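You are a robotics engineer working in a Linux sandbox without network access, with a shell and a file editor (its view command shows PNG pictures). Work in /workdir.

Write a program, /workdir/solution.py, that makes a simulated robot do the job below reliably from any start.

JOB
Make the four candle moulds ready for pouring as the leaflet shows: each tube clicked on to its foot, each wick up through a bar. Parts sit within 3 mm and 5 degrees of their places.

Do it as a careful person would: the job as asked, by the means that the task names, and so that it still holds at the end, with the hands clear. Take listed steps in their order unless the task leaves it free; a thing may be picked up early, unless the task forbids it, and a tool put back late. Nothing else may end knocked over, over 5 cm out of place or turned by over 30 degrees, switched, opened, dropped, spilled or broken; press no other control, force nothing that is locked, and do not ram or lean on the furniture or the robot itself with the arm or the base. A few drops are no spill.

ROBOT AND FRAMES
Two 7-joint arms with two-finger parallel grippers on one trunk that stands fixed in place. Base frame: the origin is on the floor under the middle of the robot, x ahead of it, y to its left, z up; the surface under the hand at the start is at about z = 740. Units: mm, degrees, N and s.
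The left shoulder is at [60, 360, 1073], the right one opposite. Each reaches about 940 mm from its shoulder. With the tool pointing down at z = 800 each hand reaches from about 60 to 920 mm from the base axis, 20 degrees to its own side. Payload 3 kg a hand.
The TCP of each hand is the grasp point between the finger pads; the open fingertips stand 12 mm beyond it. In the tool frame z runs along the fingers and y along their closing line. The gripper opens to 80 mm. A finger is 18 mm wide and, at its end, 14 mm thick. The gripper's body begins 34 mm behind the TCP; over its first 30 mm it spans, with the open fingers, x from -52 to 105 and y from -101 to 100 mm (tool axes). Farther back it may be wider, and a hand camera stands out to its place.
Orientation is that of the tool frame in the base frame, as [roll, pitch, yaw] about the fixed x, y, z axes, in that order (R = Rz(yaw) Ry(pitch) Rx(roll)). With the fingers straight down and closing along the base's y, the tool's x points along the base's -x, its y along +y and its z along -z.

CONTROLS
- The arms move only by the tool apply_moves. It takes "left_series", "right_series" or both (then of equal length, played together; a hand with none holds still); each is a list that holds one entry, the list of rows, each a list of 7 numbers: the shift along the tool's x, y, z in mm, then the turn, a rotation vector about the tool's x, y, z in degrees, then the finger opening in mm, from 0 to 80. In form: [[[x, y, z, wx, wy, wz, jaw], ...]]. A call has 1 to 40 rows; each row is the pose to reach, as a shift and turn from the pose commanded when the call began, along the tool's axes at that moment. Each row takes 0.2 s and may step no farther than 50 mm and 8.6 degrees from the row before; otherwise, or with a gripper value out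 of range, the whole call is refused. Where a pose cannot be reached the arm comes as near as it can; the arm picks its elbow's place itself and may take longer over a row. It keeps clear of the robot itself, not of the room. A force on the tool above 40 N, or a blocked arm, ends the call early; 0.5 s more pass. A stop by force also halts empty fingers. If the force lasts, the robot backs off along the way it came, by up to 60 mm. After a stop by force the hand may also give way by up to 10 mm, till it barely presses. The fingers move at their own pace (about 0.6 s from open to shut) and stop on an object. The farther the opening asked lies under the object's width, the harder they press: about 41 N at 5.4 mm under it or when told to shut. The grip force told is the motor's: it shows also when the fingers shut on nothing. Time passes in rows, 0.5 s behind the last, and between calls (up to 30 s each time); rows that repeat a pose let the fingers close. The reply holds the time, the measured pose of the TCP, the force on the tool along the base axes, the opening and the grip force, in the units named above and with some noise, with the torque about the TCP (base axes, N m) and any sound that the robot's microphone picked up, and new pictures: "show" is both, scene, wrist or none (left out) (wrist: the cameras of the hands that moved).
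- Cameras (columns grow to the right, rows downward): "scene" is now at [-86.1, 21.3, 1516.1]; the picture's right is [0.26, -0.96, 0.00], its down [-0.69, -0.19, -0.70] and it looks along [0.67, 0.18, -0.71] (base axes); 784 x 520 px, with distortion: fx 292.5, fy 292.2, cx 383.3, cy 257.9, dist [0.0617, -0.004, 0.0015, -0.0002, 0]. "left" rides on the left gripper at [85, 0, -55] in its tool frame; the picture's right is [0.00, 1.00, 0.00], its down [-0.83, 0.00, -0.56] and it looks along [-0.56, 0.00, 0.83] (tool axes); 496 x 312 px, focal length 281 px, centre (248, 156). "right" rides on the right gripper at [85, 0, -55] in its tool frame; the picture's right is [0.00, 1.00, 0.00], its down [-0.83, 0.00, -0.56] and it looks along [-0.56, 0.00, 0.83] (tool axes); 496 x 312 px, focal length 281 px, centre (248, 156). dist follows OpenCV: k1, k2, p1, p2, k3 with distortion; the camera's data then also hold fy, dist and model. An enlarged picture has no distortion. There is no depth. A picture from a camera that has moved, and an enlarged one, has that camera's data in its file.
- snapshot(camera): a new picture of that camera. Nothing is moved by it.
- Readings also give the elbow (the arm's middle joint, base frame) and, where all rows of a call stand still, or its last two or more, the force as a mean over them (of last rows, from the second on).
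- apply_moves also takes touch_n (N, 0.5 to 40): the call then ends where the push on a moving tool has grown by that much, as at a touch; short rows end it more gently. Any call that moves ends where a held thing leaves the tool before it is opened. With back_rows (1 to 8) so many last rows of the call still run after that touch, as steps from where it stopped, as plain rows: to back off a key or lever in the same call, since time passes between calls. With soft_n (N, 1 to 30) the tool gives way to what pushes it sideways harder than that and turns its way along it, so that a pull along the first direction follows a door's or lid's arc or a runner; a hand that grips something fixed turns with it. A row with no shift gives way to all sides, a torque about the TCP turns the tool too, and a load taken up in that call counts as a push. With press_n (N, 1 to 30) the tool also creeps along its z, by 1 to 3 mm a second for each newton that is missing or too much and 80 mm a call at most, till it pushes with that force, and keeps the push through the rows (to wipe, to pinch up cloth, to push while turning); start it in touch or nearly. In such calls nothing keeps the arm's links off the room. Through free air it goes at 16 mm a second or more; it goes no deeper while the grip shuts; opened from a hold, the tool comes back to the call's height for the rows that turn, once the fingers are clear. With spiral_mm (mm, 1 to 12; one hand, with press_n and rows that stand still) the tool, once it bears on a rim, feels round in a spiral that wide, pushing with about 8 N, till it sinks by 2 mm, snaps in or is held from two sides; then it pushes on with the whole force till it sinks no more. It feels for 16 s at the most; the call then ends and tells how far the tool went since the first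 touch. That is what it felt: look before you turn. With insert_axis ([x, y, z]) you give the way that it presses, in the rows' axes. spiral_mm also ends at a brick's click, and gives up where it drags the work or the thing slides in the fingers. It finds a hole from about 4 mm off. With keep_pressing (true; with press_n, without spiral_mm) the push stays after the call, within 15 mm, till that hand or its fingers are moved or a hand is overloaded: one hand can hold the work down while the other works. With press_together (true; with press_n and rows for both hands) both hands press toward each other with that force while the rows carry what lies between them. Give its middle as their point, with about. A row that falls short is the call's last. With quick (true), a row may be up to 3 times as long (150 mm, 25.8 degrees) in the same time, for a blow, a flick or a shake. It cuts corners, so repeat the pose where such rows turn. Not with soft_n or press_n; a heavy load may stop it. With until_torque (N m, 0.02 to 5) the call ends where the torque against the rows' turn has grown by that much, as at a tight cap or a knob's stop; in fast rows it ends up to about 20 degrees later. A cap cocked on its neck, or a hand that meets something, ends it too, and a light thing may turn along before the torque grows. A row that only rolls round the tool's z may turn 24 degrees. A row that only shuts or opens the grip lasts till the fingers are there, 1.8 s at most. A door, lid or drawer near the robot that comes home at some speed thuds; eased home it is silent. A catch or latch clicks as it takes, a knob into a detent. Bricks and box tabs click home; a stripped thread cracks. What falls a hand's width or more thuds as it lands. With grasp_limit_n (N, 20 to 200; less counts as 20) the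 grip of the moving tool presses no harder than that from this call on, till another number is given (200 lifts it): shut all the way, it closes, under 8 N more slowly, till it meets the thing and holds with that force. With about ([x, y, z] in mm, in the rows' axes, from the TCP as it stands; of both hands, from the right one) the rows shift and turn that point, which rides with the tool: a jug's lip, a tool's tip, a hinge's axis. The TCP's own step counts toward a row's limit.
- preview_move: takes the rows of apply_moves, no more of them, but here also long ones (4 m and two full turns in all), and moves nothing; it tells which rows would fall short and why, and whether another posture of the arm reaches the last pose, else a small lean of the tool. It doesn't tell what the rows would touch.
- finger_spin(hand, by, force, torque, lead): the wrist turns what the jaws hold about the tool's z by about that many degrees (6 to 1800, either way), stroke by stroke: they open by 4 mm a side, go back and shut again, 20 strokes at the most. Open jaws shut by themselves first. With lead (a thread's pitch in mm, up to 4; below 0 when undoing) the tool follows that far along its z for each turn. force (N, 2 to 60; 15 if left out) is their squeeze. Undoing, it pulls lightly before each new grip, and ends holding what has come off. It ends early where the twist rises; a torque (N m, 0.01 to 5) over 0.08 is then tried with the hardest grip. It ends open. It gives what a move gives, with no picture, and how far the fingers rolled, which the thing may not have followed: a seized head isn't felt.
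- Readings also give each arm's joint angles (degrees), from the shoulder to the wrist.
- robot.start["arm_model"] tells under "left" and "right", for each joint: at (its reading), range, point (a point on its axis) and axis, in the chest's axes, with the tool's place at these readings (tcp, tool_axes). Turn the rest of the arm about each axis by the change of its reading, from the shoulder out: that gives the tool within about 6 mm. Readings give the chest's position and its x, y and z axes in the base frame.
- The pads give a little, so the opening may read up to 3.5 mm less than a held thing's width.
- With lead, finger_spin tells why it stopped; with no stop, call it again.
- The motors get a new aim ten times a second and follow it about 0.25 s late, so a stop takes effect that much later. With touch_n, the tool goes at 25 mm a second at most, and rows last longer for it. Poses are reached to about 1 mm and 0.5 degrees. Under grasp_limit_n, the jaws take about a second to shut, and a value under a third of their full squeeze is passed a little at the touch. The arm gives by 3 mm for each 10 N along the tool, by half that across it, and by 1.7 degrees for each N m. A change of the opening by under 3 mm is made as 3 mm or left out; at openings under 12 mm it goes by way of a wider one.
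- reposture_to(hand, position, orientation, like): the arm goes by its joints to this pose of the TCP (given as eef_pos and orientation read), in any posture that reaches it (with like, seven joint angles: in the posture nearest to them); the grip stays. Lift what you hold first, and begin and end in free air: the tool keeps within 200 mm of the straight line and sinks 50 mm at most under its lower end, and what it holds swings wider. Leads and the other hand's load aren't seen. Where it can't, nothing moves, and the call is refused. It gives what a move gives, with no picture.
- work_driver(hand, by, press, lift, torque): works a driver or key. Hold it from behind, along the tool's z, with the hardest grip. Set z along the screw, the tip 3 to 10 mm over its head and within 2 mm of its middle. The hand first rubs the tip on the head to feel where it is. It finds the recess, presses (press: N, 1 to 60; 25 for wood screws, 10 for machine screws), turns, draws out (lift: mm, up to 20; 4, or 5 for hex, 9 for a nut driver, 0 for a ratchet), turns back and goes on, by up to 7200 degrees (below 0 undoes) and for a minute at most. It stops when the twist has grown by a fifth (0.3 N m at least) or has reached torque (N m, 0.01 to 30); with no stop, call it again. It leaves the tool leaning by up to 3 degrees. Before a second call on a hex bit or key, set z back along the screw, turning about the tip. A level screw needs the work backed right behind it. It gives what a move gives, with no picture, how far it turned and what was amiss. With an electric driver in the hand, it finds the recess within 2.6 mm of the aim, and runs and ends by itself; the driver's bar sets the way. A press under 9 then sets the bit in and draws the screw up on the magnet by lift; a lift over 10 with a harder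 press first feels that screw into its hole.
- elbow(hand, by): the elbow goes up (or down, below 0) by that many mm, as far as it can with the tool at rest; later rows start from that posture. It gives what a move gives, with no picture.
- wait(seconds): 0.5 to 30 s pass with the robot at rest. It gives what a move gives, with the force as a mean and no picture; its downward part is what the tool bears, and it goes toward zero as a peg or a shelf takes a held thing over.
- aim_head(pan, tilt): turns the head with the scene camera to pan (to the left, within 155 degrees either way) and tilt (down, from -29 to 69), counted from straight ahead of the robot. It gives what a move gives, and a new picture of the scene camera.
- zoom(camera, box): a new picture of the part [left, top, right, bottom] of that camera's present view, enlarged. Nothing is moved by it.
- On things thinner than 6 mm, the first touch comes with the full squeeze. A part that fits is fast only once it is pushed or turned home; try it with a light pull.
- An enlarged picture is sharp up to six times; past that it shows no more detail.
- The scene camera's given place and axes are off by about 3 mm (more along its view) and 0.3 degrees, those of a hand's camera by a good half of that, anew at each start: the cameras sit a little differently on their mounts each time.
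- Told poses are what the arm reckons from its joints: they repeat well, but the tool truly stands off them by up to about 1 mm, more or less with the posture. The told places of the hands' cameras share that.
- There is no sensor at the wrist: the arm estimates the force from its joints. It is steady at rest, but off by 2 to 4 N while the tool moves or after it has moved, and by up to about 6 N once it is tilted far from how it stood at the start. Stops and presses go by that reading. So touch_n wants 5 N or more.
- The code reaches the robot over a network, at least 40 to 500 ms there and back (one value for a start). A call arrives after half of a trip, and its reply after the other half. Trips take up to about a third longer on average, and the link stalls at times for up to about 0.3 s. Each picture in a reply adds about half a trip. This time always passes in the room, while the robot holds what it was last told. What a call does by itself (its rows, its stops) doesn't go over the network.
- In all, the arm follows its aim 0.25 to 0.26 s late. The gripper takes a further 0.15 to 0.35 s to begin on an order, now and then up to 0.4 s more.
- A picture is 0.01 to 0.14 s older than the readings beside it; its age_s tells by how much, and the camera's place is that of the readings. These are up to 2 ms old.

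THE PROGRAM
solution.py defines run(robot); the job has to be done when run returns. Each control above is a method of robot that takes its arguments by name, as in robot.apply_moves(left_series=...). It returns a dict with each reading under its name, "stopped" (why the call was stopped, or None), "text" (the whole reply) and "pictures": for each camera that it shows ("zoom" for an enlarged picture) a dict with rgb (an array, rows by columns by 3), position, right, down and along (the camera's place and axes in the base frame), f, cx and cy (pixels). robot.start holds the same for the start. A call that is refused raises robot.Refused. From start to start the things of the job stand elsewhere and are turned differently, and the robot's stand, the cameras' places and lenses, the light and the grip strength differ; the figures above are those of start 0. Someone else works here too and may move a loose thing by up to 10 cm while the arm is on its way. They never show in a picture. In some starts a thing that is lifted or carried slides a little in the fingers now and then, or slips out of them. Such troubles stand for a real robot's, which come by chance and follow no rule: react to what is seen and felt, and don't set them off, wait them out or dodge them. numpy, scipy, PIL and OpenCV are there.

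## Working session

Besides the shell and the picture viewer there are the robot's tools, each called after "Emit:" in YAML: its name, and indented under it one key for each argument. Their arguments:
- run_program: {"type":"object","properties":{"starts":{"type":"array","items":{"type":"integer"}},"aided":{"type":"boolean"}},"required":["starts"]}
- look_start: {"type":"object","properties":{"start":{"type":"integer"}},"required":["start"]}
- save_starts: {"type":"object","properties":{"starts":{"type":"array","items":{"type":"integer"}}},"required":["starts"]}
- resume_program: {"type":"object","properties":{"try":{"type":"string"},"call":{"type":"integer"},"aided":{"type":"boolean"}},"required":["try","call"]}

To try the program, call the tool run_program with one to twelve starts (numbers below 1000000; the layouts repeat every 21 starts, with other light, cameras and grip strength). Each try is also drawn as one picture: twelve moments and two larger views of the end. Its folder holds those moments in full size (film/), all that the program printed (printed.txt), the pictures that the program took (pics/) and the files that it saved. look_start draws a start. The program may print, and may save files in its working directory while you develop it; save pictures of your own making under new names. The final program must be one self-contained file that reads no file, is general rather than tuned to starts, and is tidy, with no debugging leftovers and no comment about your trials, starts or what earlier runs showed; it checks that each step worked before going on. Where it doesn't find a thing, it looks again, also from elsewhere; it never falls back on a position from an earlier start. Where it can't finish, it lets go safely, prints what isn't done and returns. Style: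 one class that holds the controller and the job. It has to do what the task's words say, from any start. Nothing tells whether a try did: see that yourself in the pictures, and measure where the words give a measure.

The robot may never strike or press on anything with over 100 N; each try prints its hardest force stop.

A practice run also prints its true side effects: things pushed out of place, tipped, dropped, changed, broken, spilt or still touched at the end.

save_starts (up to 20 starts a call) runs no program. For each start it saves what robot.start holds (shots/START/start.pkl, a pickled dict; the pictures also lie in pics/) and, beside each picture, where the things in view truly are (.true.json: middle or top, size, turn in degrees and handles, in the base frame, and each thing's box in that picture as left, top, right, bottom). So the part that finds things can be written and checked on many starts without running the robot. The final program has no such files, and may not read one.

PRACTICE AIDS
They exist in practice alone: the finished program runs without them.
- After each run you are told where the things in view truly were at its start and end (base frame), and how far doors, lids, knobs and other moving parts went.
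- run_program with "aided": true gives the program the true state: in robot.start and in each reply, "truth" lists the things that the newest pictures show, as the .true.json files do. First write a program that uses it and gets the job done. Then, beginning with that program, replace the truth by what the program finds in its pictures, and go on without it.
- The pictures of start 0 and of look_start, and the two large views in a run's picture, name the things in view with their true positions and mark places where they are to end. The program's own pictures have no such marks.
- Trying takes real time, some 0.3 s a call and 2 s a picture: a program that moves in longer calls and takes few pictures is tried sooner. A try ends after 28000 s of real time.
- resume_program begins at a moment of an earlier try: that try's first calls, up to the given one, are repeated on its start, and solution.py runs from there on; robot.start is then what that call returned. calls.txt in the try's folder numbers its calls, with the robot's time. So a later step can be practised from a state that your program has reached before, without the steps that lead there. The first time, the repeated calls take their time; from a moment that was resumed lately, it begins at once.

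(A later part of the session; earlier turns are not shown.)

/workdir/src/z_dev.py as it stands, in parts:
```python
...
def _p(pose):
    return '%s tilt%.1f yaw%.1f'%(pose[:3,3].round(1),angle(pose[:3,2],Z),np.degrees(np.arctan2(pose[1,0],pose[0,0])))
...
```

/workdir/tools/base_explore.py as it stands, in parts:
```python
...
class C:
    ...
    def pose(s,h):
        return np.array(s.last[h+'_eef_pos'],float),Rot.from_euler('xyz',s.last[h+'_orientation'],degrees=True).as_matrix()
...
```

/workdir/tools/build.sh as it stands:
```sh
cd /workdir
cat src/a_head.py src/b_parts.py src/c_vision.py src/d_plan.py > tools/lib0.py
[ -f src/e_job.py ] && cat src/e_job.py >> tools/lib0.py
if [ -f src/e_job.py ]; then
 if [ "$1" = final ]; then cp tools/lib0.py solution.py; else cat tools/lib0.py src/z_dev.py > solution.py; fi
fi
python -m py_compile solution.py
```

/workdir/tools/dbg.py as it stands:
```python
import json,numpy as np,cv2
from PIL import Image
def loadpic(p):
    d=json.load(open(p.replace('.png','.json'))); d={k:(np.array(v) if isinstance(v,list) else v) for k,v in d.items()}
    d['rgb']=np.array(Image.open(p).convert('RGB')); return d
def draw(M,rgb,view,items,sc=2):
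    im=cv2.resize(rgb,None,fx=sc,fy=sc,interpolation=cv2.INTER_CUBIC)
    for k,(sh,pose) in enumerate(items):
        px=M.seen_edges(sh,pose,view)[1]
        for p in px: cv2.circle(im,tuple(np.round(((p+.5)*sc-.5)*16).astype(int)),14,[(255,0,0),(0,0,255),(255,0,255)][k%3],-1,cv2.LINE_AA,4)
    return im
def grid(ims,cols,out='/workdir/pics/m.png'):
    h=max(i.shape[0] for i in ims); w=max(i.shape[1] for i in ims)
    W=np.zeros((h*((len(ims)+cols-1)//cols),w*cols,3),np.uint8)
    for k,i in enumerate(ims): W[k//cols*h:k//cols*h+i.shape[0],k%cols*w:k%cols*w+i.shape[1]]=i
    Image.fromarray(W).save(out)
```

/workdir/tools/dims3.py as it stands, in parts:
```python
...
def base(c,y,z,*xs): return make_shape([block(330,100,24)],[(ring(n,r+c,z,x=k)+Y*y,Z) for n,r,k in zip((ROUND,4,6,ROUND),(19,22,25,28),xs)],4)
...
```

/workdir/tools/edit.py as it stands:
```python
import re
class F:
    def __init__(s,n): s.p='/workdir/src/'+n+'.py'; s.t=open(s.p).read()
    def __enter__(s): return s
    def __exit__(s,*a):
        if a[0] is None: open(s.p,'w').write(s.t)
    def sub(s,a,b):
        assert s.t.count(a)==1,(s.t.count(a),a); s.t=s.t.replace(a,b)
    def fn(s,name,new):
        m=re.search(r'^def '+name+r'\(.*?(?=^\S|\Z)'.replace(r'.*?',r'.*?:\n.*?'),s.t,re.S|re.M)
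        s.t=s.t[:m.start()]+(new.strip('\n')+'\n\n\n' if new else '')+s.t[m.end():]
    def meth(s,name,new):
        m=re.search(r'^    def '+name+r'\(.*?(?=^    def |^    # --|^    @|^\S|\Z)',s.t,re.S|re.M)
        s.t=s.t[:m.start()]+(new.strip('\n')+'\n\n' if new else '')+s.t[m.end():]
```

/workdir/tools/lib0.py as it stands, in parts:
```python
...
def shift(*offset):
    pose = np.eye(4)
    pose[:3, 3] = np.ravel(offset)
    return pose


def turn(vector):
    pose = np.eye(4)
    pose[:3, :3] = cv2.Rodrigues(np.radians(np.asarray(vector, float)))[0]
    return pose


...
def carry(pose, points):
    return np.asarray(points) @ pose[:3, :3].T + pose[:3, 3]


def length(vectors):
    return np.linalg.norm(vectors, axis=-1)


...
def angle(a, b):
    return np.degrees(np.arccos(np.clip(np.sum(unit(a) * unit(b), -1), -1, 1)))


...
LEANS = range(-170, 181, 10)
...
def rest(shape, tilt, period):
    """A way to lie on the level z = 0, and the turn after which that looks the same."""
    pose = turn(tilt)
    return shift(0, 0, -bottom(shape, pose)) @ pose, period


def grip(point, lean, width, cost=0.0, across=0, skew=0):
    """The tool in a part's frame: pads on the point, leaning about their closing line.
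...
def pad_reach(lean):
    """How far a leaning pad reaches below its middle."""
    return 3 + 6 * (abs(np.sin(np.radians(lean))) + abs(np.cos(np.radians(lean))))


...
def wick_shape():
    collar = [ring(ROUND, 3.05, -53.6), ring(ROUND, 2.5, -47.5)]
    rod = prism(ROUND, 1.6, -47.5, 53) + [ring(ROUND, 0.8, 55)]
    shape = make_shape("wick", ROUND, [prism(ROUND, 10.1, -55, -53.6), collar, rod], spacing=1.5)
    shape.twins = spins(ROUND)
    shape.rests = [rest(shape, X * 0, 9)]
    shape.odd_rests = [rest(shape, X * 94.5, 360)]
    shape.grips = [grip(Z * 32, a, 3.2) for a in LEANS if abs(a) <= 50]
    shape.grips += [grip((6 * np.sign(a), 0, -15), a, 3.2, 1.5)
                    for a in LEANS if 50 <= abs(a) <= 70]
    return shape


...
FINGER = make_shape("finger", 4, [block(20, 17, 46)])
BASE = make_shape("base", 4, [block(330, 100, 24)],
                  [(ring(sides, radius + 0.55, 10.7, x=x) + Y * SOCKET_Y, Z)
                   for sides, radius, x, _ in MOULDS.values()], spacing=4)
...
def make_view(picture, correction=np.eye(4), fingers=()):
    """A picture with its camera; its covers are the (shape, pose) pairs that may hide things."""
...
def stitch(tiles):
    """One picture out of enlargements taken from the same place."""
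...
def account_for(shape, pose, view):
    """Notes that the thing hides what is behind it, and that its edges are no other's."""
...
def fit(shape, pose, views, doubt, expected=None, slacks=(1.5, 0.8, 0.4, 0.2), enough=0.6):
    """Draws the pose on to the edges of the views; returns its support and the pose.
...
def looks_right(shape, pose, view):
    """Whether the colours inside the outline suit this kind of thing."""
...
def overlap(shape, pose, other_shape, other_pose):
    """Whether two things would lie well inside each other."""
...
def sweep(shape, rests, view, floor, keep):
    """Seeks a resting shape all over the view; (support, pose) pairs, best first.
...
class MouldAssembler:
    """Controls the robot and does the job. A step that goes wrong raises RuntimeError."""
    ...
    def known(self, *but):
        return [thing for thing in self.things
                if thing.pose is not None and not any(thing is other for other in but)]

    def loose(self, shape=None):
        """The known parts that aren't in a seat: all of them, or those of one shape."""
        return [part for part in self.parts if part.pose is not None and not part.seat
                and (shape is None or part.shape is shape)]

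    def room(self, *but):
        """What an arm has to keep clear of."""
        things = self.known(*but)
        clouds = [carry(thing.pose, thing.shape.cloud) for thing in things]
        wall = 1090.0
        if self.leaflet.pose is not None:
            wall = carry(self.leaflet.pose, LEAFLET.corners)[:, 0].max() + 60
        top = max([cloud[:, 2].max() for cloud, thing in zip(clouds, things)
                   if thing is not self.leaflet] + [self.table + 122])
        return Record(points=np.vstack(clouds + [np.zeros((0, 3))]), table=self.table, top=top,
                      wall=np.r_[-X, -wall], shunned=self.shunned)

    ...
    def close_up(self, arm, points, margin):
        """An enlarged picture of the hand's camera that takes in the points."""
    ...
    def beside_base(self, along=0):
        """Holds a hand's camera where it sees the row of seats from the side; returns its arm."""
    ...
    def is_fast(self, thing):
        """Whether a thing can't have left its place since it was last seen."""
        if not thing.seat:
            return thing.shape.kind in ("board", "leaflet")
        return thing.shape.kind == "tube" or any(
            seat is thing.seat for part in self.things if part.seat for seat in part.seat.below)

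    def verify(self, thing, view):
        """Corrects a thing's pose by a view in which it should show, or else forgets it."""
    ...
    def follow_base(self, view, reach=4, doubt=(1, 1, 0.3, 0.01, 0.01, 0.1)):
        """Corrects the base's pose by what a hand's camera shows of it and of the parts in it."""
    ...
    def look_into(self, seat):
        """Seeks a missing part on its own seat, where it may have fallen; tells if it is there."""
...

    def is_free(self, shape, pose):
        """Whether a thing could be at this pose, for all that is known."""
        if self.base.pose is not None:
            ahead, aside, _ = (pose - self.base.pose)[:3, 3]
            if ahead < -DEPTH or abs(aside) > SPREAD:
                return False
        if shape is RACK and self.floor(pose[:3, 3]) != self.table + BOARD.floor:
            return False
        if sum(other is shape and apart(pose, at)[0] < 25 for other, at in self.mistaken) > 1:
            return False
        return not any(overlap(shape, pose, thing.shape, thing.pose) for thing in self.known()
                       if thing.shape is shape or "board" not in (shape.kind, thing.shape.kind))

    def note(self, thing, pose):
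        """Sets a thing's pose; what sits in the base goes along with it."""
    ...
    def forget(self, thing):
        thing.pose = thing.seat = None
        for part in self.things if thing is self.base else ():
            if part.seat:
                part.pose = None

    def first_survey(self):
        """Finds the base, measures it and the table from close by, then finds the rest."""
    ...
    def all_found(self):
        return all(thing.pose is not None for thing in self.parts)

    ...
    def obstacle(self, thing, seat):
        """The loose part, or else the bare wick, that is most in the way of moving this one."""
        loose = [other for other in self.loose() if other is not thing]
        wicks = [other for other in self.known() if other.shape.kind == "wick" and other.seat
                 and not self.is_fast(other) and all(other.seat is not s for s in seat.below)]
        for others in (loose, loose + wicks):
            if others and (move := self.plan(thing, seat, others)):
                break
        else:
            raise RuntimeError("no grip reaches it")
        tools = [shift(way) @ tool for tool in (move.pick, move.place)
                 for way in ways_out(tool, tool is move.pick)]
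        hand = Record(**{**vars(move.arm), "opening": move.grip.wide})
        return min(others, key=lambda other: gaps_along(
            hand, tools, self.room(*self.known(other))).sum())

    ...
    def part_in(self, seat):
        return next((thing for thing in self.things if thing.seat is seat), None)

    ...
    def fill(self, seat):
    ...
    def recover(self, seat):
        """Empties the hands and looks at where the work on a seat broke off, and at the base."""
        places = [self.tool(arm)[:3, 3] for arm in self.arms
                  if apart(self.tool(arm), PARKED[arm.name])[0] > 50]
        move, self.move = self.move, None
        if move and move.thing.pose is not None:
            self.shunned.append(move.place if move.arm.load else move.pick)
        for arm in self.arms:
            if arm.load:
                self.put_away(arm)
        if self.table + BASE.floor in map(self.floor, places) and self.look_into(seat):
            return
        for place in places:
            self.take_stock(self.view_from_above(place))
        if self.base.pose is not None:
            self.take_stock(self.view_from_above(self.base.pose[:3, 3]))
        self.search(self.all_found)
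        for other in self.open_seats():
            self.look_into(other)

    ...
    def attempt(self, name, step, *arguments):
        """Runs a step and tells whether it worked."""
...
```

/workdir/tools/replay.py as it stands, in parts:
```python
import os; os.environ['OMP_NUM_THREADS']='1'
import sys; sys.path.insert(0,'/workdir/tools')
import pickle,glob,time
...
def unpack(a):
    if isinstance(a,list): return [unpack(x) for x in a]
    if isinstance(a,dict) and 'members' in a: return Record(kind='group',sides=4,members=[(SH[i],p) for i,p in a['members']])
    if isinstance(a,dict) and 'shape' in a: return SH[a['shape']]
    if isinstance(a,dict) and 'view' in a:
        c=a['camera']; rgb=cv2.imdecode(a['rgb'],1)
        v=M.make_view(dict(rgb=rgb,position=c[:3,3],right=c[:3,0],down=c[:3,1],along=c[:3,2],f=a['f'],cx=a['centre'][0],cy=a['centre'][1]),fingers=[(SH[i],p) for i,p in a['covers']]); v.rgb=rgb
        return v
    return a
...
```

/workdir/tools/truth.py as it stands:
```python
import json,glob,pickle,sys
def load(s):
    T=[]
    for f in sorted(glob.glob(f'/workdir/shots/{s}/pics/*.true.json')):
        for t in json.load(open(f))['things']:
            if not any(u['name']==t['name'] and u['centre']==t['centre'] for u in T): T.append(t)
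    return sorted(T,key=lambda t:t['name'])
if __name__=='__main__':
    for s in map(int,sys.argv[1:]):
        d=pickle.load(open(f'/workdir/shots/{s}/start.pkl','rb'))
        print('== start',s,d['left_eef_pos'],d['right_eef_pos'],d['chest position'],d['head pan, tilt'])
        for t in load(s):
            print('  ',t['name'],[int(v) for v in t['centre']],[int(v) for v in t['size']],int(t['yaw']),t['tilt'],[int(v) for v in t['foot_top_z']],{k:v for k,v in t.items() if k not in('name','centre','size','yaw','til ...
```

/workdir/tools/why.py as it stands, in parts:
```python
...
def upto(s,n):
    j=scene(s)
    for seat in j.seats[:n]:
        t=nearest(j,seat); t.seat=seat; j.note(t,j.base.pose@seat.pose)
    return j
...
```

```bash
cd /workdir && cat > /tmp/e8.py <<'E'
import sys; sys.path.insert(0,'/workdir/tools')
from edit import F
with F('b_parts') as f:
    f.sub("shape.odd_rests = [rest(shape, X * 94.5, 360)]","shape.odd_rests = [rest(shape, X * 94.5, 360), rest(shape, X * 102, 360)]  # 102: tab on a foot")
with F('e_job') as f:
    f.sub("""        if self.table + BASE.floor in map(self.floor, places) and self.look_into(seat):
            return
""","""        if self.base.pose is not None and any(
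                all(abs(carry(inv(self.base.pose), place))[:2] < (230, 120)) for place in places):
            fallen = self.look_into(seat)
            self.check_wicks()
            if fallen and self.all_found():
                return
""")
    f.sub('''    def is_free(self''','''    def check_wicks(self):
        """Forgets the bare wicks that, seen from the side, no longer stand in their feet."""
        for wick in self.bare_wicks():
            arm = self.beside_base(wick.seated[0, 3])
            self.verify(wick, self.close_up(arm, carry(wick.pose, wick.shape.corners), 10))

    def is_free(self''')
    f.sub('''    def room(self''','''    def bare_wicks(self):
        """The seated wicks that have no tube round them yet."""
        return [part for part in self.known()
                if part.shape.kind == "wick" and part.seat and not self.is_fast(part)]

    def room(self''')
    f.sub("""        wicks = [other for other in self.known() if other.shape.kind == "wick" and other.seat
                 and not self.is_fast(other) and all(other.seat is not s for s in seat.below)]
""","""        wicks = [wick for wick in self.bare_wicks() if all(wick.seat is not s for s in seat.below)]
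""")
E
python /tmp/e8.py; bash tools/build.sh; cat > tools/restock.py <<'E'
import sys; sys.path.insert(0,'/workdir/tools')
from replay import *
import json
def pic(f):
    d=json.load(open(f)); d['rgb']=cv2.imread(f[:-4]+'png')[...,::-1].copy(); return d
def mosaics(run):
    fs=sorted(glob.glob(f'/workdir/runs/{run}/pics/*zoom.json'),key=lambda f:int(f.split('/')[-1].split('_')[0]))
    J=[json.load(open(f)) for f in fs]; i=0
    while i<len(fs)-3:
        if all(abs(J[i+k]['f']-547)<25 and J[i+k]['along'][2]<-.99 and length(np.subtract(J[i+k]['position'],J[i]['position']))<1 for k in range(4)): yield fs[i:i+4],np.array(J[i]['position']); i+=4
        else: i+=1
def view_of(fs):
    p=stitch([pic(f) for f in fs]); v=make_view(p,fingers=[(FINGER,shift(0,0,0))]); v.rgb=p['rgb']; return v
def job(run,layout):
    r=Record(start=pickle.load(open(f'/workdir/shots/{layout}/start.pkl','rb'))); j=MouldAssembler(r)
    for t,p in zip(j.things,pickle.load(open(f'/workdir/runs/{run}/things.pkl','rb'))): t.pose=p
    return j
def seat_upto(j,ns):
    for n in ns:
        seat=j.seats[n]; t=j.loose(seat.shape)[0]; t.seat=seat; j.note(t,j.base.pose@seat.pose)
E
cat > /tmp/t.py <<'E'
import sys; sys.path.insert(0,'/workdir/tools')
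from restock import *
for run,L,n,c in (('022_start38',17,4,(715,280)),('022_start40',19,5,(715,180))):
    ms=[m for m in mosaics(run) if length(m[1][:2]-c)<30]
    print([m[0][0].split('/')[-1][:4] for m in ms])
    for m in ms[4:6]:
        j=job(run,L); seat_upto(j,range(8)); t=j.part_in(j.seats[n]); j.forget(t); v=view_of(m[0]); j.follow_base(v,110,(10, 10, 0.5, 0.01, 0.01, 3)); v.covers=[]
        for o in j.known(): account_for(o.shape,o.pose,v)
        for rests in (t.shape.rests,t.shape.odd_rests):
          for s,p in sweep(t.shape,rests,v,j.floor,10)[:3]: print('%.2f'%s,p[:3,3],angle(p[:3,2],Z).round(),j.is_free(t.shape,p))
E
python /tmp/t.py
```

```text
['020_', '287_', '374_', '438_', '515_', '594_', '670_', '790_', '908_', '1025', '1142', '1260', '1376', '1492', '1684']
0.15 [722.66 399.01 819.  ] 0.0 False
0.13 [704.89 207.21 818.86] 4.0 True
0.11 [615.16 444.74 794.89] 4.0 True
0.73 [693.98 206.81 769.59] 95.0 False
0.55 [698.33 196.55 769.75] 95.0 False
0.44 [697.45 201.47 776.58] 102.0 False
0.28 [719.35 396.89 819.  ] 0.0 False
0.24 [681.33 258.4  819.07] 4.0 True
0.17 [702.51 396.   819.1 ] 2.0 False
0.73 [694.   207.62 769.62] 95.0 False
0.55 [698.92 196.27 769.74] 95.0 False
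0.55 [693.89 210.71 776.56] 106.0 True
['021_', '301_', '404_', '419_', '433_', '448_', '463_', '477_', '492_', '506_', '583_', '613_', '643_', '728_', '836_', '873_', '889_', '919_', '1004', '1133', '1219', '1294', '1369', '1440', '1514', '1662']
0.24 [718.85 300.5  819.  ] 0.0 False
0.18 [810.65 244.01 795.07] 5.0 True
0.16 [737.84  94.75 819.03] 2.0 True
0.48 [704.26 200.09 776.55] 99.0 False
0.21 [841.26 152.51 752.58] 103.0 True
0.18 [844.08 150.36 745.84] 96.0 True
0.26 [718.14 287.79 818.99] 2.0 False
0.19 [810.07 243.72 795.03] 5.0 True
0.16 [719.  302.1 819. ] 0.0 False
0.47 [704.24 199.88 776.58] 100.0 False
0.25 [841.77 149.46 745.84] 97.0 True
0.22 [841.16 151.75 752.59] 103.0 True
```

```bash
cd /workdir && cat > /tmp/e9.py <<'E'
import sys; sys.path.insert(0,'/workdir/tools')
from edit import F
with F('e_job') as f:
    f.sub("""        return not any(overlap(shape, pose, thing.shape, thing.pose) for thing in self.known()
                       if thing.shape is shape or "board" not in (shape.kind, thing.shape.kind))
""","""        others = [thing for thing in self.known()
                  if thing.shape is shape or "board" not in (shape.kind, thing.shape.kind)]
        if shape.kind == "wick" and pose[2, 2] < 0.5:  # toppled, with its tab still in the foot
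            others = [thing for thing in others if thing.shape.kind != "foot"]
        return not any(overlap(shape, pose, thing.shape, thing.pose) for thing in others)
""")
E
python /tmp/e9.py; bash tools/build.sh; cat > /tmp/t.py <<'E'
import sys; sys.path.insert(0,'/workdir/tools')
from why import *
for L,n in ((17,4),(19,5),(3,6),(20,7))[int(sys.argv[1])::2]:
  for yaw in range(25,360,45):
    j=upto(L,n+4); seat=j.seats[n]; t=j.part_in(seat); t.seat=None; t.tries=-9; seat.tries=5; j.cur=seat
    R=turn(Z*yaw)@turn(X*102); c=(j.base.pose@seat.pose)[:2,3]
    t.pose=shift(*c+R[:2,2]*59,777)@R
    if not j.is_free(t.shape,(P:=t.pose)) and 0: continue
    try: j.fill(seat)
    except RuntimeError as e: j.out.append('FAIL '+str(e))
    print(L,n,R[:2,2],','.join(j.out))
E
(python /tmp/t.py 0 > /tmp/a.txt & python /tmp/t.py 1 > /tmp/b.txt; wait); cat /tmp/a.txt /tmp/b.txt
```

```text
17 4 [ 0.4 -0.9] t>L10/10,t>R0/0,r35/70(7)
17 4 [ 0.9 -0.3] FAIL no grip reaches it
17 4 [0.9 0.4] FAIL no grip reaches it
17 4 [0.3 0.9] FAIL no grip reaches it
17 4 [-0.4  0.9] L0/0,L35/70(14),l10/10
17 4 [-0.9  0.3] r52/50(4)
17 4 [-0.9 -0.4] l62/40(7)
17 4 [-0.3 -0.9] r44/70(13)
3 6 [ 0.4 -0.9] FAIL no grip reaches it
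3 6 [ 0.9 -0.3] FAIL no grip reaches it
3 6 [0.9 0.4] FAIL no grip reaches it
3 6 [0.3 0.9] L0/0,l42/60(7)
3 6 [-0.4  0.9] L0/0,l42/60(8)
3 6 [-0.9  0.3] r52/50(4)
3 6 [-0.9 -0.4] l62/40(6)
3 6 [-0.3 -0.9] FAIL no grip reaches it
19 5 [ 0.4 -0.9] FAIL no grip reaches it
19 5 [ 0.9 -0.3] FAIL no grip reaches it
19 5 [0.9 0.4] FAIL no grip reaches it
19 5 [0.3 0.9] L0/0,L32/70(12),l10/10
19 5 [-0.4  0.9] L0/0,L35/70(13),l10/10
19 5 [-0.9  0.3] r52/50(4)
19 5 [-0.9 -0.4] L52/50(8),l0/0
19 5 [-0.3 -0.9] FAIL no grip reaches it
20 7 [ 0.4 -0.9] r54/50(4)
20 7 [ 0.9 -0.3] FAIL no grip reaches it
20 7 [0.9 0.4] FAIL no grip reaches it
20 7 [0.3 0.9] FAIL no grip reaches it
20 7 [-0.4  0.9] r44/60(5)
20 7 [-0.9  0.3] r52/50(3)
20 7 [-0.9 -0.4] l52/50(5)
20 7 [-0.3 -0.9] l52/50(5)
```

```bash
cd /workdir && cat > /tmp/e10.py <<'E'
import sys; sys.path.insert(0,'/workdir/tools')
from edit import F
with F('b_parts') as f:
    f.sub("""    shape.grips += [grip((6 * np.sign(a), 0, -15), a, 3.2, 1.5)
                    for a in LEANS if 50 <= abs(a) <= 70]
""","""    shape.grips += [grip(((pad_reach(a) - 5.3) * np.sign(a), 0, -15), a, 3.2, 1.5)
                    for a in LEANS if 50 <= abs(a) <= 130]
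""")
E
python /tmp/e10.py; bash tools/build.sh; (python /tmp/t.py 0 > /tmp/a.txt & python /tmp/t.py 1 > /tmp/b.txt; wait); cat /tmp/a.txt /tmp/b.txt | grep -c FAIL; cat /tmp/a.txt /tmp/b.txt | grep "\[ *0"
cat > src/exp.py <<'E'
def experiment(j):
    j.first_survey()
    def force(t,rests):
        sh=t.shape; keep=sh.rests,sh.odd_rests; sh.rests=sh.odd_rests=rests
        j.attempt('force',j.bring,t,None); sh.rests,sh.odd_rests=keep
    for k,seat in enumerate(j.seats[:4]):
        if k%2!=int(j.base.pose[1,3]>200): continue
        t=j.loose(seat.shape)[0]; o=seat.shape.odd_rests
        print('== FORCE',seat.name)
        for r in (o[:1],o[:1],o[1:2]):
            if t.pose is not None and (r is not o[:1] and r[0] is o[1] or t.pose[2,2]>.9): force(t,r)
        print('!!! forced',t.pose is not None and _p(t.pose))
        for _ in range(4):
            if not j.part_in(seat) and not j.attempt(seat.name,j.fill,seat): j.attempt('rec',j.recover,seat)
        print('!!! seated',bool(j.part_in(seat)))
    seat=j.seats[12]; t=min(j.loose(seat.shape),key=lambda t:t.pose[0,3]); print('== FORCE bar')
    force(t,[rest(seat.shape,X*72,360)]); print('!!! forced',t.pose is not None and _p(t.pose))
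    j.forget(t); j.recover(seat)
    for _ in range(2): j.attempt('flat',j.bring,t,None)
    seat=j.seats[4+int(j.base.pose[1,3]>200)]; t=j.loose(seat.shape)[0]; print('== FORCE wick')
    force(t,seat.shape.odd_rests[:1]); print('!!! forced',t.pose is not None and _p(t.pose))
    if t.pose is not None and t.pose[2,2]>.9: force(t,seat.shape.odd_rests[:1])
    j.forget(t); j.recover(seat); t.tries=-9; seat.tries=3
    for _ in range(4):
        if not j.part_in(seat) and not j.attempt(seat.name,j.fill,seat): j.attempt('rec',j.recover,seat)
    print('!!! seated',bool(j.part_in(seat))); j.check_wicks();  print('!!! seated',bool(j.part_in(seat)))
E
python - <<'E'
import sys; sys.path.insert(0,'/workdir/tools')
from truth import load
print([(s,int([t for t in load(s) if 'base' in t['name']][0]['centre'][1])) for s in range(21)])
E
```

```text
7
17 4 [ 0.4 -0.9] L8/15(12),r14/80(7)
17 4 [ 0.9 -0.3] L15/5(12),r14/80(7)
17 4 [0.9 0.4] t>L10/10,L30/15(15),r15/80(7)
17 4 [0.3 0.9] L31/36(16),r15/80(8)
3 6 [ 0.4 -0.9] FAIL no grip reaches it
3 6 [ 0.9 -0.3] L30/5(13),r14/80(7)
3 6 [0.9 0.4] L0/0,l27/80(12)
3 6 [0.3 0.9] L8/15(13),r14/80(7)
19 5 [ 0.4 -0.9] FAIL no grip reaches it
19 5 [ 0.9 -0.3] L30/5(13),r14/80(7)
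19 5 [0.9 0.4] L0/0,L2/5(11),r15/80(7)
19 5 [0.3 0.9] L8/15(13),r14/80(7)
20 7 [ 0.4 -0.9] r54/50(4)
20 7 [ 0.9 -0.3] FAIL no grip reaches it
20 7 [0.9 0.4] FAIL no grip reaches it
20 7 [0.3 0.9] FAIL no grip reaches it
[(0, 80), (1, 180), (2, 183), (3, 130), (4, 180), (5, 130), (6, 280), (7, 130), (8, 180), (9, 130), (10, 80), (11, 80), (12, 130), (13, 130), (14, 180), (15, 230), (16, 180), (17, 280), (18, 162), (19, 180), (20, 173)]
```

Emit:
run_program:
  starts: [4,6]
  aided: true

```text
start 4: the program ran to its end; ended at 586 s after 355 calls; force stops 0; side effects: none; picture: runs/023_start4/film.png
truly, at the start (base frame, mm): mould base middle [715.0, 180.0, 752.0], turned -90.0 degrees; slim mould foot middle [742.0, 556.0, 761.0], turned 4.0 degrees; tabbed wick middle [617.0, 567.0, 806.0], turned -78.0 degrees; wick bar middle [581.0, -136.0, 753.0], turned 96.0 degrees; square mould foot middle [531.0, 327.0, 753.0], turned 102.0 degrees; tabbed wick middle [629.0, 512.0, 806.0], turned -78.0 degrees; wick bar middle [630.0, 41.0, 745.0], turned -97.0 degrees; hexagon mould foot middle [777.0, 480.0, 761.0], turned -151.0 degrees; tabbed wick middle [640.0, 457.0, 806.0], turned -78.0 degrees; wick bar middle [567.0, 168.0, 745.0], turned -31.0 degrees; tabbed wick middle [652.0, 402.0, 806.0], turned -78.0 degrees; wick bar middle [489.0, -170.0, 745.0], turned 92.0 degrees; slim mould tube middle [557.0, 22.0, 758.0], turned -168.0 degrees; square mould tube middle [803.0, -75.0, 789.0], turned -78.0 degrees; hexagon mould tube middle [721.0, -94.0, 784.0], turned -2.0 degrees; wide mould tube middle [699.0, -199.0, 779.0], turned 139.0 degrees
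truly, at the end (base frame, mm): mould base middle [714.0, 180.0, 752.0], turned -90.0 degrees; slim mould foot middle [742.0, 556.0, 761.0], turned 4.0 degrees; tabbed wick middle [617.0, 567.0, 806.0], turned -78.0 degrees; wick bar middle [581.0, -136.0, 753.0], turned 96.0 degrees; square mould foot middle [719.0, 223.0, 769.0], turned 180.0 degrees; tabbed wick middle [629.0, 512.0, 806.0], turned -78.0 degrees; wick bar middle [630.0, 41.0, 745.0], turned -97.0 degrees; hexagon mould foot middle [777.0, 480.0, 761.0], turned -151.0 degrees; tabbed wick middle [640.0, 457.0, 806.0], turned -78.0 degrees; wick bar middle [567.0, 168.0, 745.0], turned -31.0 degrees; wide mould foot middle [718.0, 57.0, 769.0], turned 94.0 degrees; tabbed wick middle [652.0, 402.0, 806.0], turned -78.0 degrees; wick bar middle [400.0, -2.0, 749.0], turned 0.0 degrees; slim mould tube middle [557.0, 22.0, 758.0], turned -168.0 degrees; square mould tube middle [803.0, -75.0, 789.0], turned -78.0 degrees; hexagon mould tube middle [721.0, -94.0, 784.0], turned -2.0 degrees

start 6: the program ran to its end; ended at 899 s after 451 calls; force stops 0; side effects: none; picture: runs/023_start6/film.png
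truly, at the start (base frame, mm): mould base middle [715.0, 280.0, 752.0], turned -90.0 degrees; slim mould foot middle [673.0, 646.0, 761.0], turned -38.0 degrees; tabbed wick middle [617.0, 666.0, 806.0], turned -78.0 degrees; wick bar middle [823.0, -21.0, 753.0], turned 48.0 degrees; square mould foot middle [520.0, 699.0, 753.0], turned 50.0 degrees; tabbed wick middle [629.0, 612.0, 806.0], turned -78.0 degrees; wick bar middle [857.0, -137.0, 753.0], turned 61.0 degrees; hexagon mould foot middle [711.0, 578.0, 761.0], turned -83.0 degrees; tabbed wick middle [640.0, 557.0, 806.0], turned -78.0 degrees; wick bar middle [518.0, -110.0, 745.0], turned -33.0 degrees; wide mould foot middle [501.0, 489.0, 753.0], turned -121.0 degrees; tabbed wick middle [652.0, 502.0, 806.0], turned -78.0 degrees; wick bar middle [821.0, -271.0, 745.0], turned 37.0 degrees; slim mould tube middle [568.0, 43.0, 796.0], turned 81.0 degrees; square mould tube middle [773.0, 39.0, 789.0], turned -96.0 degrees; hexagon mould tube middle [715.0, 6.0, 784.0], turned -78.0 degrees
truly, at the end (base frame, mm): mould base middle [715.0, 280.0, 752.0], turned -90.0 degrees; slim mould foot middle [719.0, 403.0, 769.0], turned -71.0 degrees; tabbed wick middle [617.0, 666.0, 806.0], turned -78.0 degrees; wick bar middle [823.0, -21.0, 753.0], turned 48.0 degrees; square mould foot middle [520.0, 699.0, 753.0], turned 50.0 degrees; tabbed wick middle [629.0, 612.0, 806.0], turned -78.0 degrees; wick bar middle [857.0, -137.0, 753.0], turned 61.0 degrees; hexagon mould foot middle [719.0, 241.0, 769.0], turned -90.0 degrees; tabbed wick middle [640.0, 557.0, 806.0], turned -78.0 degrees; wick bar middle [441.0, -40.0, 745.0], turned -45.0 degrees; wide mould foot middle [501.0, 489.0, 753.0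], turned -121.0 degrees; tabbed wick middle [719.0, 241.0, 833.0], turned -122.0 degrees; wick bar middle [821.0, -271.0, 745.0], turned 37.0 degrees; slim mould tube middle [568.0, 43.0, 796.0], turned 81.0 degrees; square mould tube middle [773.0, 39.0, 789.0], turned -96.0 degrees; hexagon mould tube middle [715.0, 6.0, 784.0], turned -78.0 degrees
```

```bash
cd /workdir; for s in 4 6; do L=runs/023_start$s/log.txt; grep -E "^==|!!!|fit |Error|line |height|inspect" $L | sed -E 's/ d\[.*TRUE/ TRUE/' | cut -c1-120; done
```

```text
== FORCE foot of the wide mould
    fit foot 0.78 [860.3 482.5 761.8] tilt0.0 yaw4.5 TRUE err[ 0.3 -0.5  0.8] yaw-63 tilt0 #010
    height -0.5
    fit foot 0.74 [400.   -1.7 768.3] tilt90.0 yaw-0.2 TRUE err[-0.  -1.7  0.3] yaw180 tilt90 #014
    height -1.0
!!! forced [400.4  80.4 752.8] tilt179.7 yaw89.9
== foot of the wide mould t148 call 76 cpu46
    fit foot 0.60 [402.7  80.6 753.8] tilt180.0 yaw71.9 TRUE err[  2.7  -0.4 -27.2] yaw147 tilt180 #018
    height 1.4
    fit foot 0.66 [415.2  -0.6 768.3] tilt90.0 yaw-179.6 TRUE err[ 0.2 -0.6  0.3] yaw-180 tilt90 #022
    height 5.5
    height 1.5
    inspect 0.5 mm 0.5 deg
!!! seated True
== FORCE foot of the square mould
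    fit foot 0.70 [530.8 326.2 753.8] tilt0.0 yaw12.1 TRUE err[-0.2 -0.8  0.8] yaw102 tilt0 #037
    height 1.2
    fit foot 0.69 [400.5  -2.6 762.4] tilt90.0 yaw1.1 TRUE err[ 0.5 -1.6  0.4] yaw-89 tilt90 #041
    height 2.5
!!! forced [400.2  80.2 756.3] tilt179.7 yaw45.0
== foot of the square mould t338 call 183 cpu70
    fit foot 0.78 [398.4  81.3 752.1] tilt179.4 yaw45.4 TRUE err[ 0.4 -0.7 -0.9] yaw-45 tilt180 #045
    height 0.4
    fit foot 0.79 [400.9  -0.5 762.3] tilt90.0 yaw-179.3 TRUE err[-0.1 -0.5  0.3] yaw180 tilt90 #049
    height 6.9
    height 6.4
    height 9.1
!!! c183 foot of the square mould: it does not go home
    height -3.8
== foot of the square mould t473 call 275 cpu82
    fit foot 0.88 [393.8  -0.5 753.8] tilt0.0 yaw-0.0 TRUE err[-0.2 -0.5  0.8] yaw90 tilt0 #069
    height 0.4
    inspect 0.4 mm 0.2 deg
!!! seated True
== FORCE bar
    fit bar 0.69 [ 489.2 -169.9  745.3] tilt0.0 yaw-87.8 TRUE err[0.2 0.1 0.3] yaw92 tilt0 #078
    height -0.1
!!! forced [400.4   0.4 750.2] tilt72.1 yaw-179.8
!!! c347 flat: it is not where it was seen
  File "solution.py", line 1875, in run
  File "<string>", line 19, in experiment
  File "solution.py", line 1856, in attempt
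    r=super().attempt('!!! c%d '%_D.calls+name,*a)
  File "solution.py", line 1759, in attempt
  File "solution.py", line 1677, in bring
  File "solution.py", line 1473, in approach
  File "solution.py", line 1860, in plan
  File "solution.py", line 1366, in plan
  File "solution.py", line 125, in bottom
  File "solution.py", line 44, in carry
TypeError: 'NoneType' object is not subscriptable
== FORCE foot of the hexagon mould
    fit foot 0.81 [710.  578.4 760.5] tilt0.0 yaw-22.8 TRUE err[-1.   0.4 -0.5] yaw-83 tilt0 #010
    height 0.6
    fit foot 0.82 [398.8  -0.8 752.5] tilt0.0 yaw-53.0 TRUE err[-1.2  0.2 -0.5] yaw-113 tilt0 #014
    height -0.3
    fit foot 0.65 [400.4  79.  764.1] tilt90.0 yaw0.8 TRUE err[ 0.4 -1.  -0.9] yaw0 tilt90 #018
    height 0.4
!!! forced [399.8  -0.7 753. ] tilt179.7 yaw120.0
== foot of the hexagon mould t169 call 89 cpu35
    fit foot 0.74 [400.6   1.1 752.5] tilt180.0 yaw120.0 TRUE err[ 0.6  1.1 -0.5] yaw180 tilt180 #022
    height 1.5
    fit foot 0.73 [400.8  78.5 764.1] tilt90.0 yaw-179.9 TRUE err[ 0.8  0.5 -0.9] yaw180 tilt90 #026
    height 1.1
    fit foot 0.86 [401.6  -0.6 752.5] tilt0.0 yaw-59.9 TRUE err[-0.4  0.4 -0.5] yaw-120 tilt0 #030
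    height 0.3
    inspect 0.2 mm 0.1 deg
!!! seated True
== FORCE foot of the slim mould
    fit foot 0.82 [671.9 646.4 760.5] tilt0.0 yaw-31.5 TRUE err[-1.1  0.4 -0.5] yaw-38 tilt0 #039
    height 0.3
    fit foot 0.69 [400.   -1.  752.5] tilt0.0 yaw1.5 TRUE err[-1.  -1.  -0.5] yaw-23 tilt0 #043
    height 0.3
    fit foot 0.67 [400.7  78.8 758. ] tilt90.0 yaw90.7 TRUE err[ 0.7 -0.2 -1. ] yaw90 tilt90 #047
    height 1.4
!!! forced [400.5  -0.1 753.9] tilt179.9 yaw44.9
== foot of the slim mould t426 call 209 cpu84
    fit foot 0.69 [400.3   1.7 752.5] tilt180.0 yaw44.9 TRUE err[ 0.3  1.7 -0.5] yaw78 tilt180 #051
    height 2.3
    fit foot 0.83 [398.   80.6 758. ] tilt90.0 yaw-179.7 TRUE err[ 0.   0.6 -1. ] yaw180 tilt90 #055
    height 1.0
    fit foot 0.85 [400.1   0.7 752.5] tilt0.0 yaw-75.2 TRUE err[ 0.1  0.7 -0.5] yaw-116 tilt0 #059
    height 0.2
    inspect 0.1 mm 0.4 deg
!!! seated True
== FORCE bar
    fit bar 0.86 [ 518.2 -108.8  744. ] tilt0.0 yaw-33.2 TRUE err[ 0.2  1.2 -1. ] yaw-33 tilt0 #068
    height 1.2
!!! forced [439.7 -39.8 750.2] tilt71.8 yaw-90.0
    fit bar 0.81 [440.4 -39.4 747.9] tilt90.0 yaw90.0 TRUE err[ 0.4  1.6 -1.1] yaw-90 tilt90 #075
    height 0.4
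    fit bar 0.01 [399.5  37.2 744. ] tilt0.0 yaw-180.0 TRUE err[48.5 34.2 -1. ] yaw-11 tilt0 #079
    fit bar 0.89 [350.8   3.1 744. ] tilt0.0 yaw-11.0 TRUE err[-0.2  0.1 -1. ] yaw-11 tilt0 #084
    height 0.3
== FORCE wick
    fit wick 0.75 [651.9 502.5 805. ] tilt0.0 yaw22.5 TRUE err[-0.1  0.5 -1. ] yaw-78 tilt0 #088
    height 0.2
!!! forced [440.2 119.9 794.2] tilt0.2 yaw-22.5
    fit wick 0.75 [440.6 120.  794. ] tilt0.0 yaw-4.5 TRUE err[-0.4  1.  -1. ] yaw-122 tilt0 #092
    height -0.1
== wick of the hexagon mould t857 call 423 cpu162
    fit wick 0.75 [519.7 199.9 794. ] tilt0.0 yaw-13.5 TRUE err[-0.3  0.9 -1. ] yaw-122 tilt0 #099
    height -0.5
    inspect 0.4 mm 0.3 deg
!!! seated True
!!! seated True
```

```bash
cd /workdir && awk '/FORCE bar/{f=1} f{print}' runs/023_start4/log.txt | grep -v "track group" | cut -c1-160 | sed -n 12,30p; cat > /tmp/t.py <<'E'
import sys; sys.path.insert(0,'/workdir/tools')
from restock import *
run='023_start4'
ms=[m for m in mosaics(run) if length(m[1][:2]-(400,0))<60]
print([m[0][0].split('/')[-1][:4] for m in ms])
for m in ms[-1:]:
    j=job(run,4); t=min(j.loose(j.seats[12].shape),key=lambda t:t.pose[0,3]); j.forget(t); v=view_of(m[0]); v.covers=[]
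    for o in j.known(): account_for(o.shape,o.pose,v)
    for rests in (t.shape.rests,t.shape.odd_rests):
        for s,p in sweep(t.shape,rests,v,j.floor,10)[:3]: print('%.2f'%s,p[:3,3],angle(p[:3,2],Z).round(),j.is_free(t.shape,p))
    P=shift(400,-2,749)@turn(X*90); s,P=fit(t.shape,P,[v],(8,8,1.5,5,5,6)); print(s,P[:3,3],looks_right(t.shape,P,v))
    cv2.imwrite('/tmp/m.png',v.rgb[...,::-1])
E
python /tmp/t.py
```

```text
    c320 l 2  at [400.4 -11.5 755.5] d[0. 0. 0.] r[-0. -0.  0.] F [0.5, 0.5, -1.8] gap 80.0   
!!! forced [400.4   0.4 750.2] tilt72.1 yaw-179.8
  stock c330 #080 
  stock c338 #082 
  stock c347 #083 bar[921 -68 745]t1s42(E310)
  plan NONE [920.8 -67.7 746. ] tilt1.2 yaw-91.8
    identify bar 0.00 [920.8 -67.7 746. ] tilt1.2 yaw-91.8 d[0. 0. 0.] r[0. 0. 0.]  TRUE err[ 290.8 -108.7    1. ] yaw-97 tilt0 #084
  stock c355 #085 
!!! c347 flat: it is not where it was seen
    at c355 None []
Traceback (most recent call last):
  File "solution.py", line 1875, in run
    if os.path.exists('/workdir/src/exp.py'): exec(open('/workdir/src/exp.py').read(),globals()); experiment(j)
                                                                                                  ~~~~~~~~~~^^^
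  File "<string>", line 19, in experiment
  File "solution.py", line 1856, in attempt
    r=super().attempt('!!! c%d '%_D.calls+name,*a)
  File "solution.py", line 1759, in attempt
    step(*arguments)
['367_']
0.12 [528.31  48.71 744.92] 3.0 False
0.45 [399.01 -12.41 748.83] 90.0 True
0.36 [382.47  -5.74 748.8 ] 90.0 True
0.33 [535.2    8.06 748.81] 84.0 False
0.5505839716333149 [400.4   -2.43 748.97] True
```

```bash
cd /workdir && ls src tools && wc -l src/*.py && cat tools/build.sh && cat tools/edit.py
```

```text
src:
a_head.py
b_parts.py
c_vision.py
d_plan.py
e_job.py
exp.py
exp_late.txt
z_dev.py

tools:
acc.py
acc2.py
bardim.py
bardim2.py
bargrips.py
base_explore.py
build.sh
cal.py
dbg.py
dims.py
dims2.py
dims3.py
dims4.py
dims5.py
drops.py
edit.py
grpacc.py
heads.py
heads2.py
hov.py
inh.py
lg
lib0.py
mk
mock.py
mont.py
mos.py
plantest.py
rack.py
replay.py
restock.py
sec
sm
surv.py
surv2.py
t1.py
t2.py
top.py
truth.py
why.py
  134 src/a_head.py
  177 src/b_parts.py
  432 src/c_vision.py
  197 src/d_plan.py
  839 src/e_job.py
   26 src/exp.py
  100 src/z_dev.py
 1905 total
cd /workdir
cat src/a_head.py src/b_parts.py src/c_vision.py src/d_plan.py > tools/lib0.py
[ -f src/e_job.py ] && cat src/e_job.py >> tools/lib0.py
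if [ -f src/e_job.py ]; then
 if [ "$1" = final ]; then cp tools/lib0.py solution.py; else cat tools/lib0.py src/z_dev.py > solution.py; fi
fi
python -m py_compile solution.py
import re
class F:
    def __init__(s,n): s.p='/workdir/src/'+n+'.py'; s.t=open(s.p).read()
    def __enter__(s): return s
    def __exit__(s,*a):
        if a[0] is None: open(s.p,'w').write(s.t)
    def sub(s,a,b):
        assert s.t.count(a)==1,(s.t.count(a),a); s.t=s.t.replace(a,b)
    def fn(s,name,new):
        m=re.search(r'^def '+name+r'\(.*?(?=^\S|\Z)'.replace(r'.*?',r'.*?:\n.*?'),s.t,re.S|re.M)
        s.t=s.t[:m.start()]+(new.strip('\n')+'\n\n\n' if new else '')+s.t[m.end():]
    def meth(s,name,new):
        m=re.search(r'^    def '+name+r'\(.*?(?=^    def |^    # --|^    @|^\S|\Z)',s.t,re.S|re.M)
        s.t=s.t[:m.start()]+(new.strip('\n')+'\n\n' if new else '')+s.t[m.end():]
```

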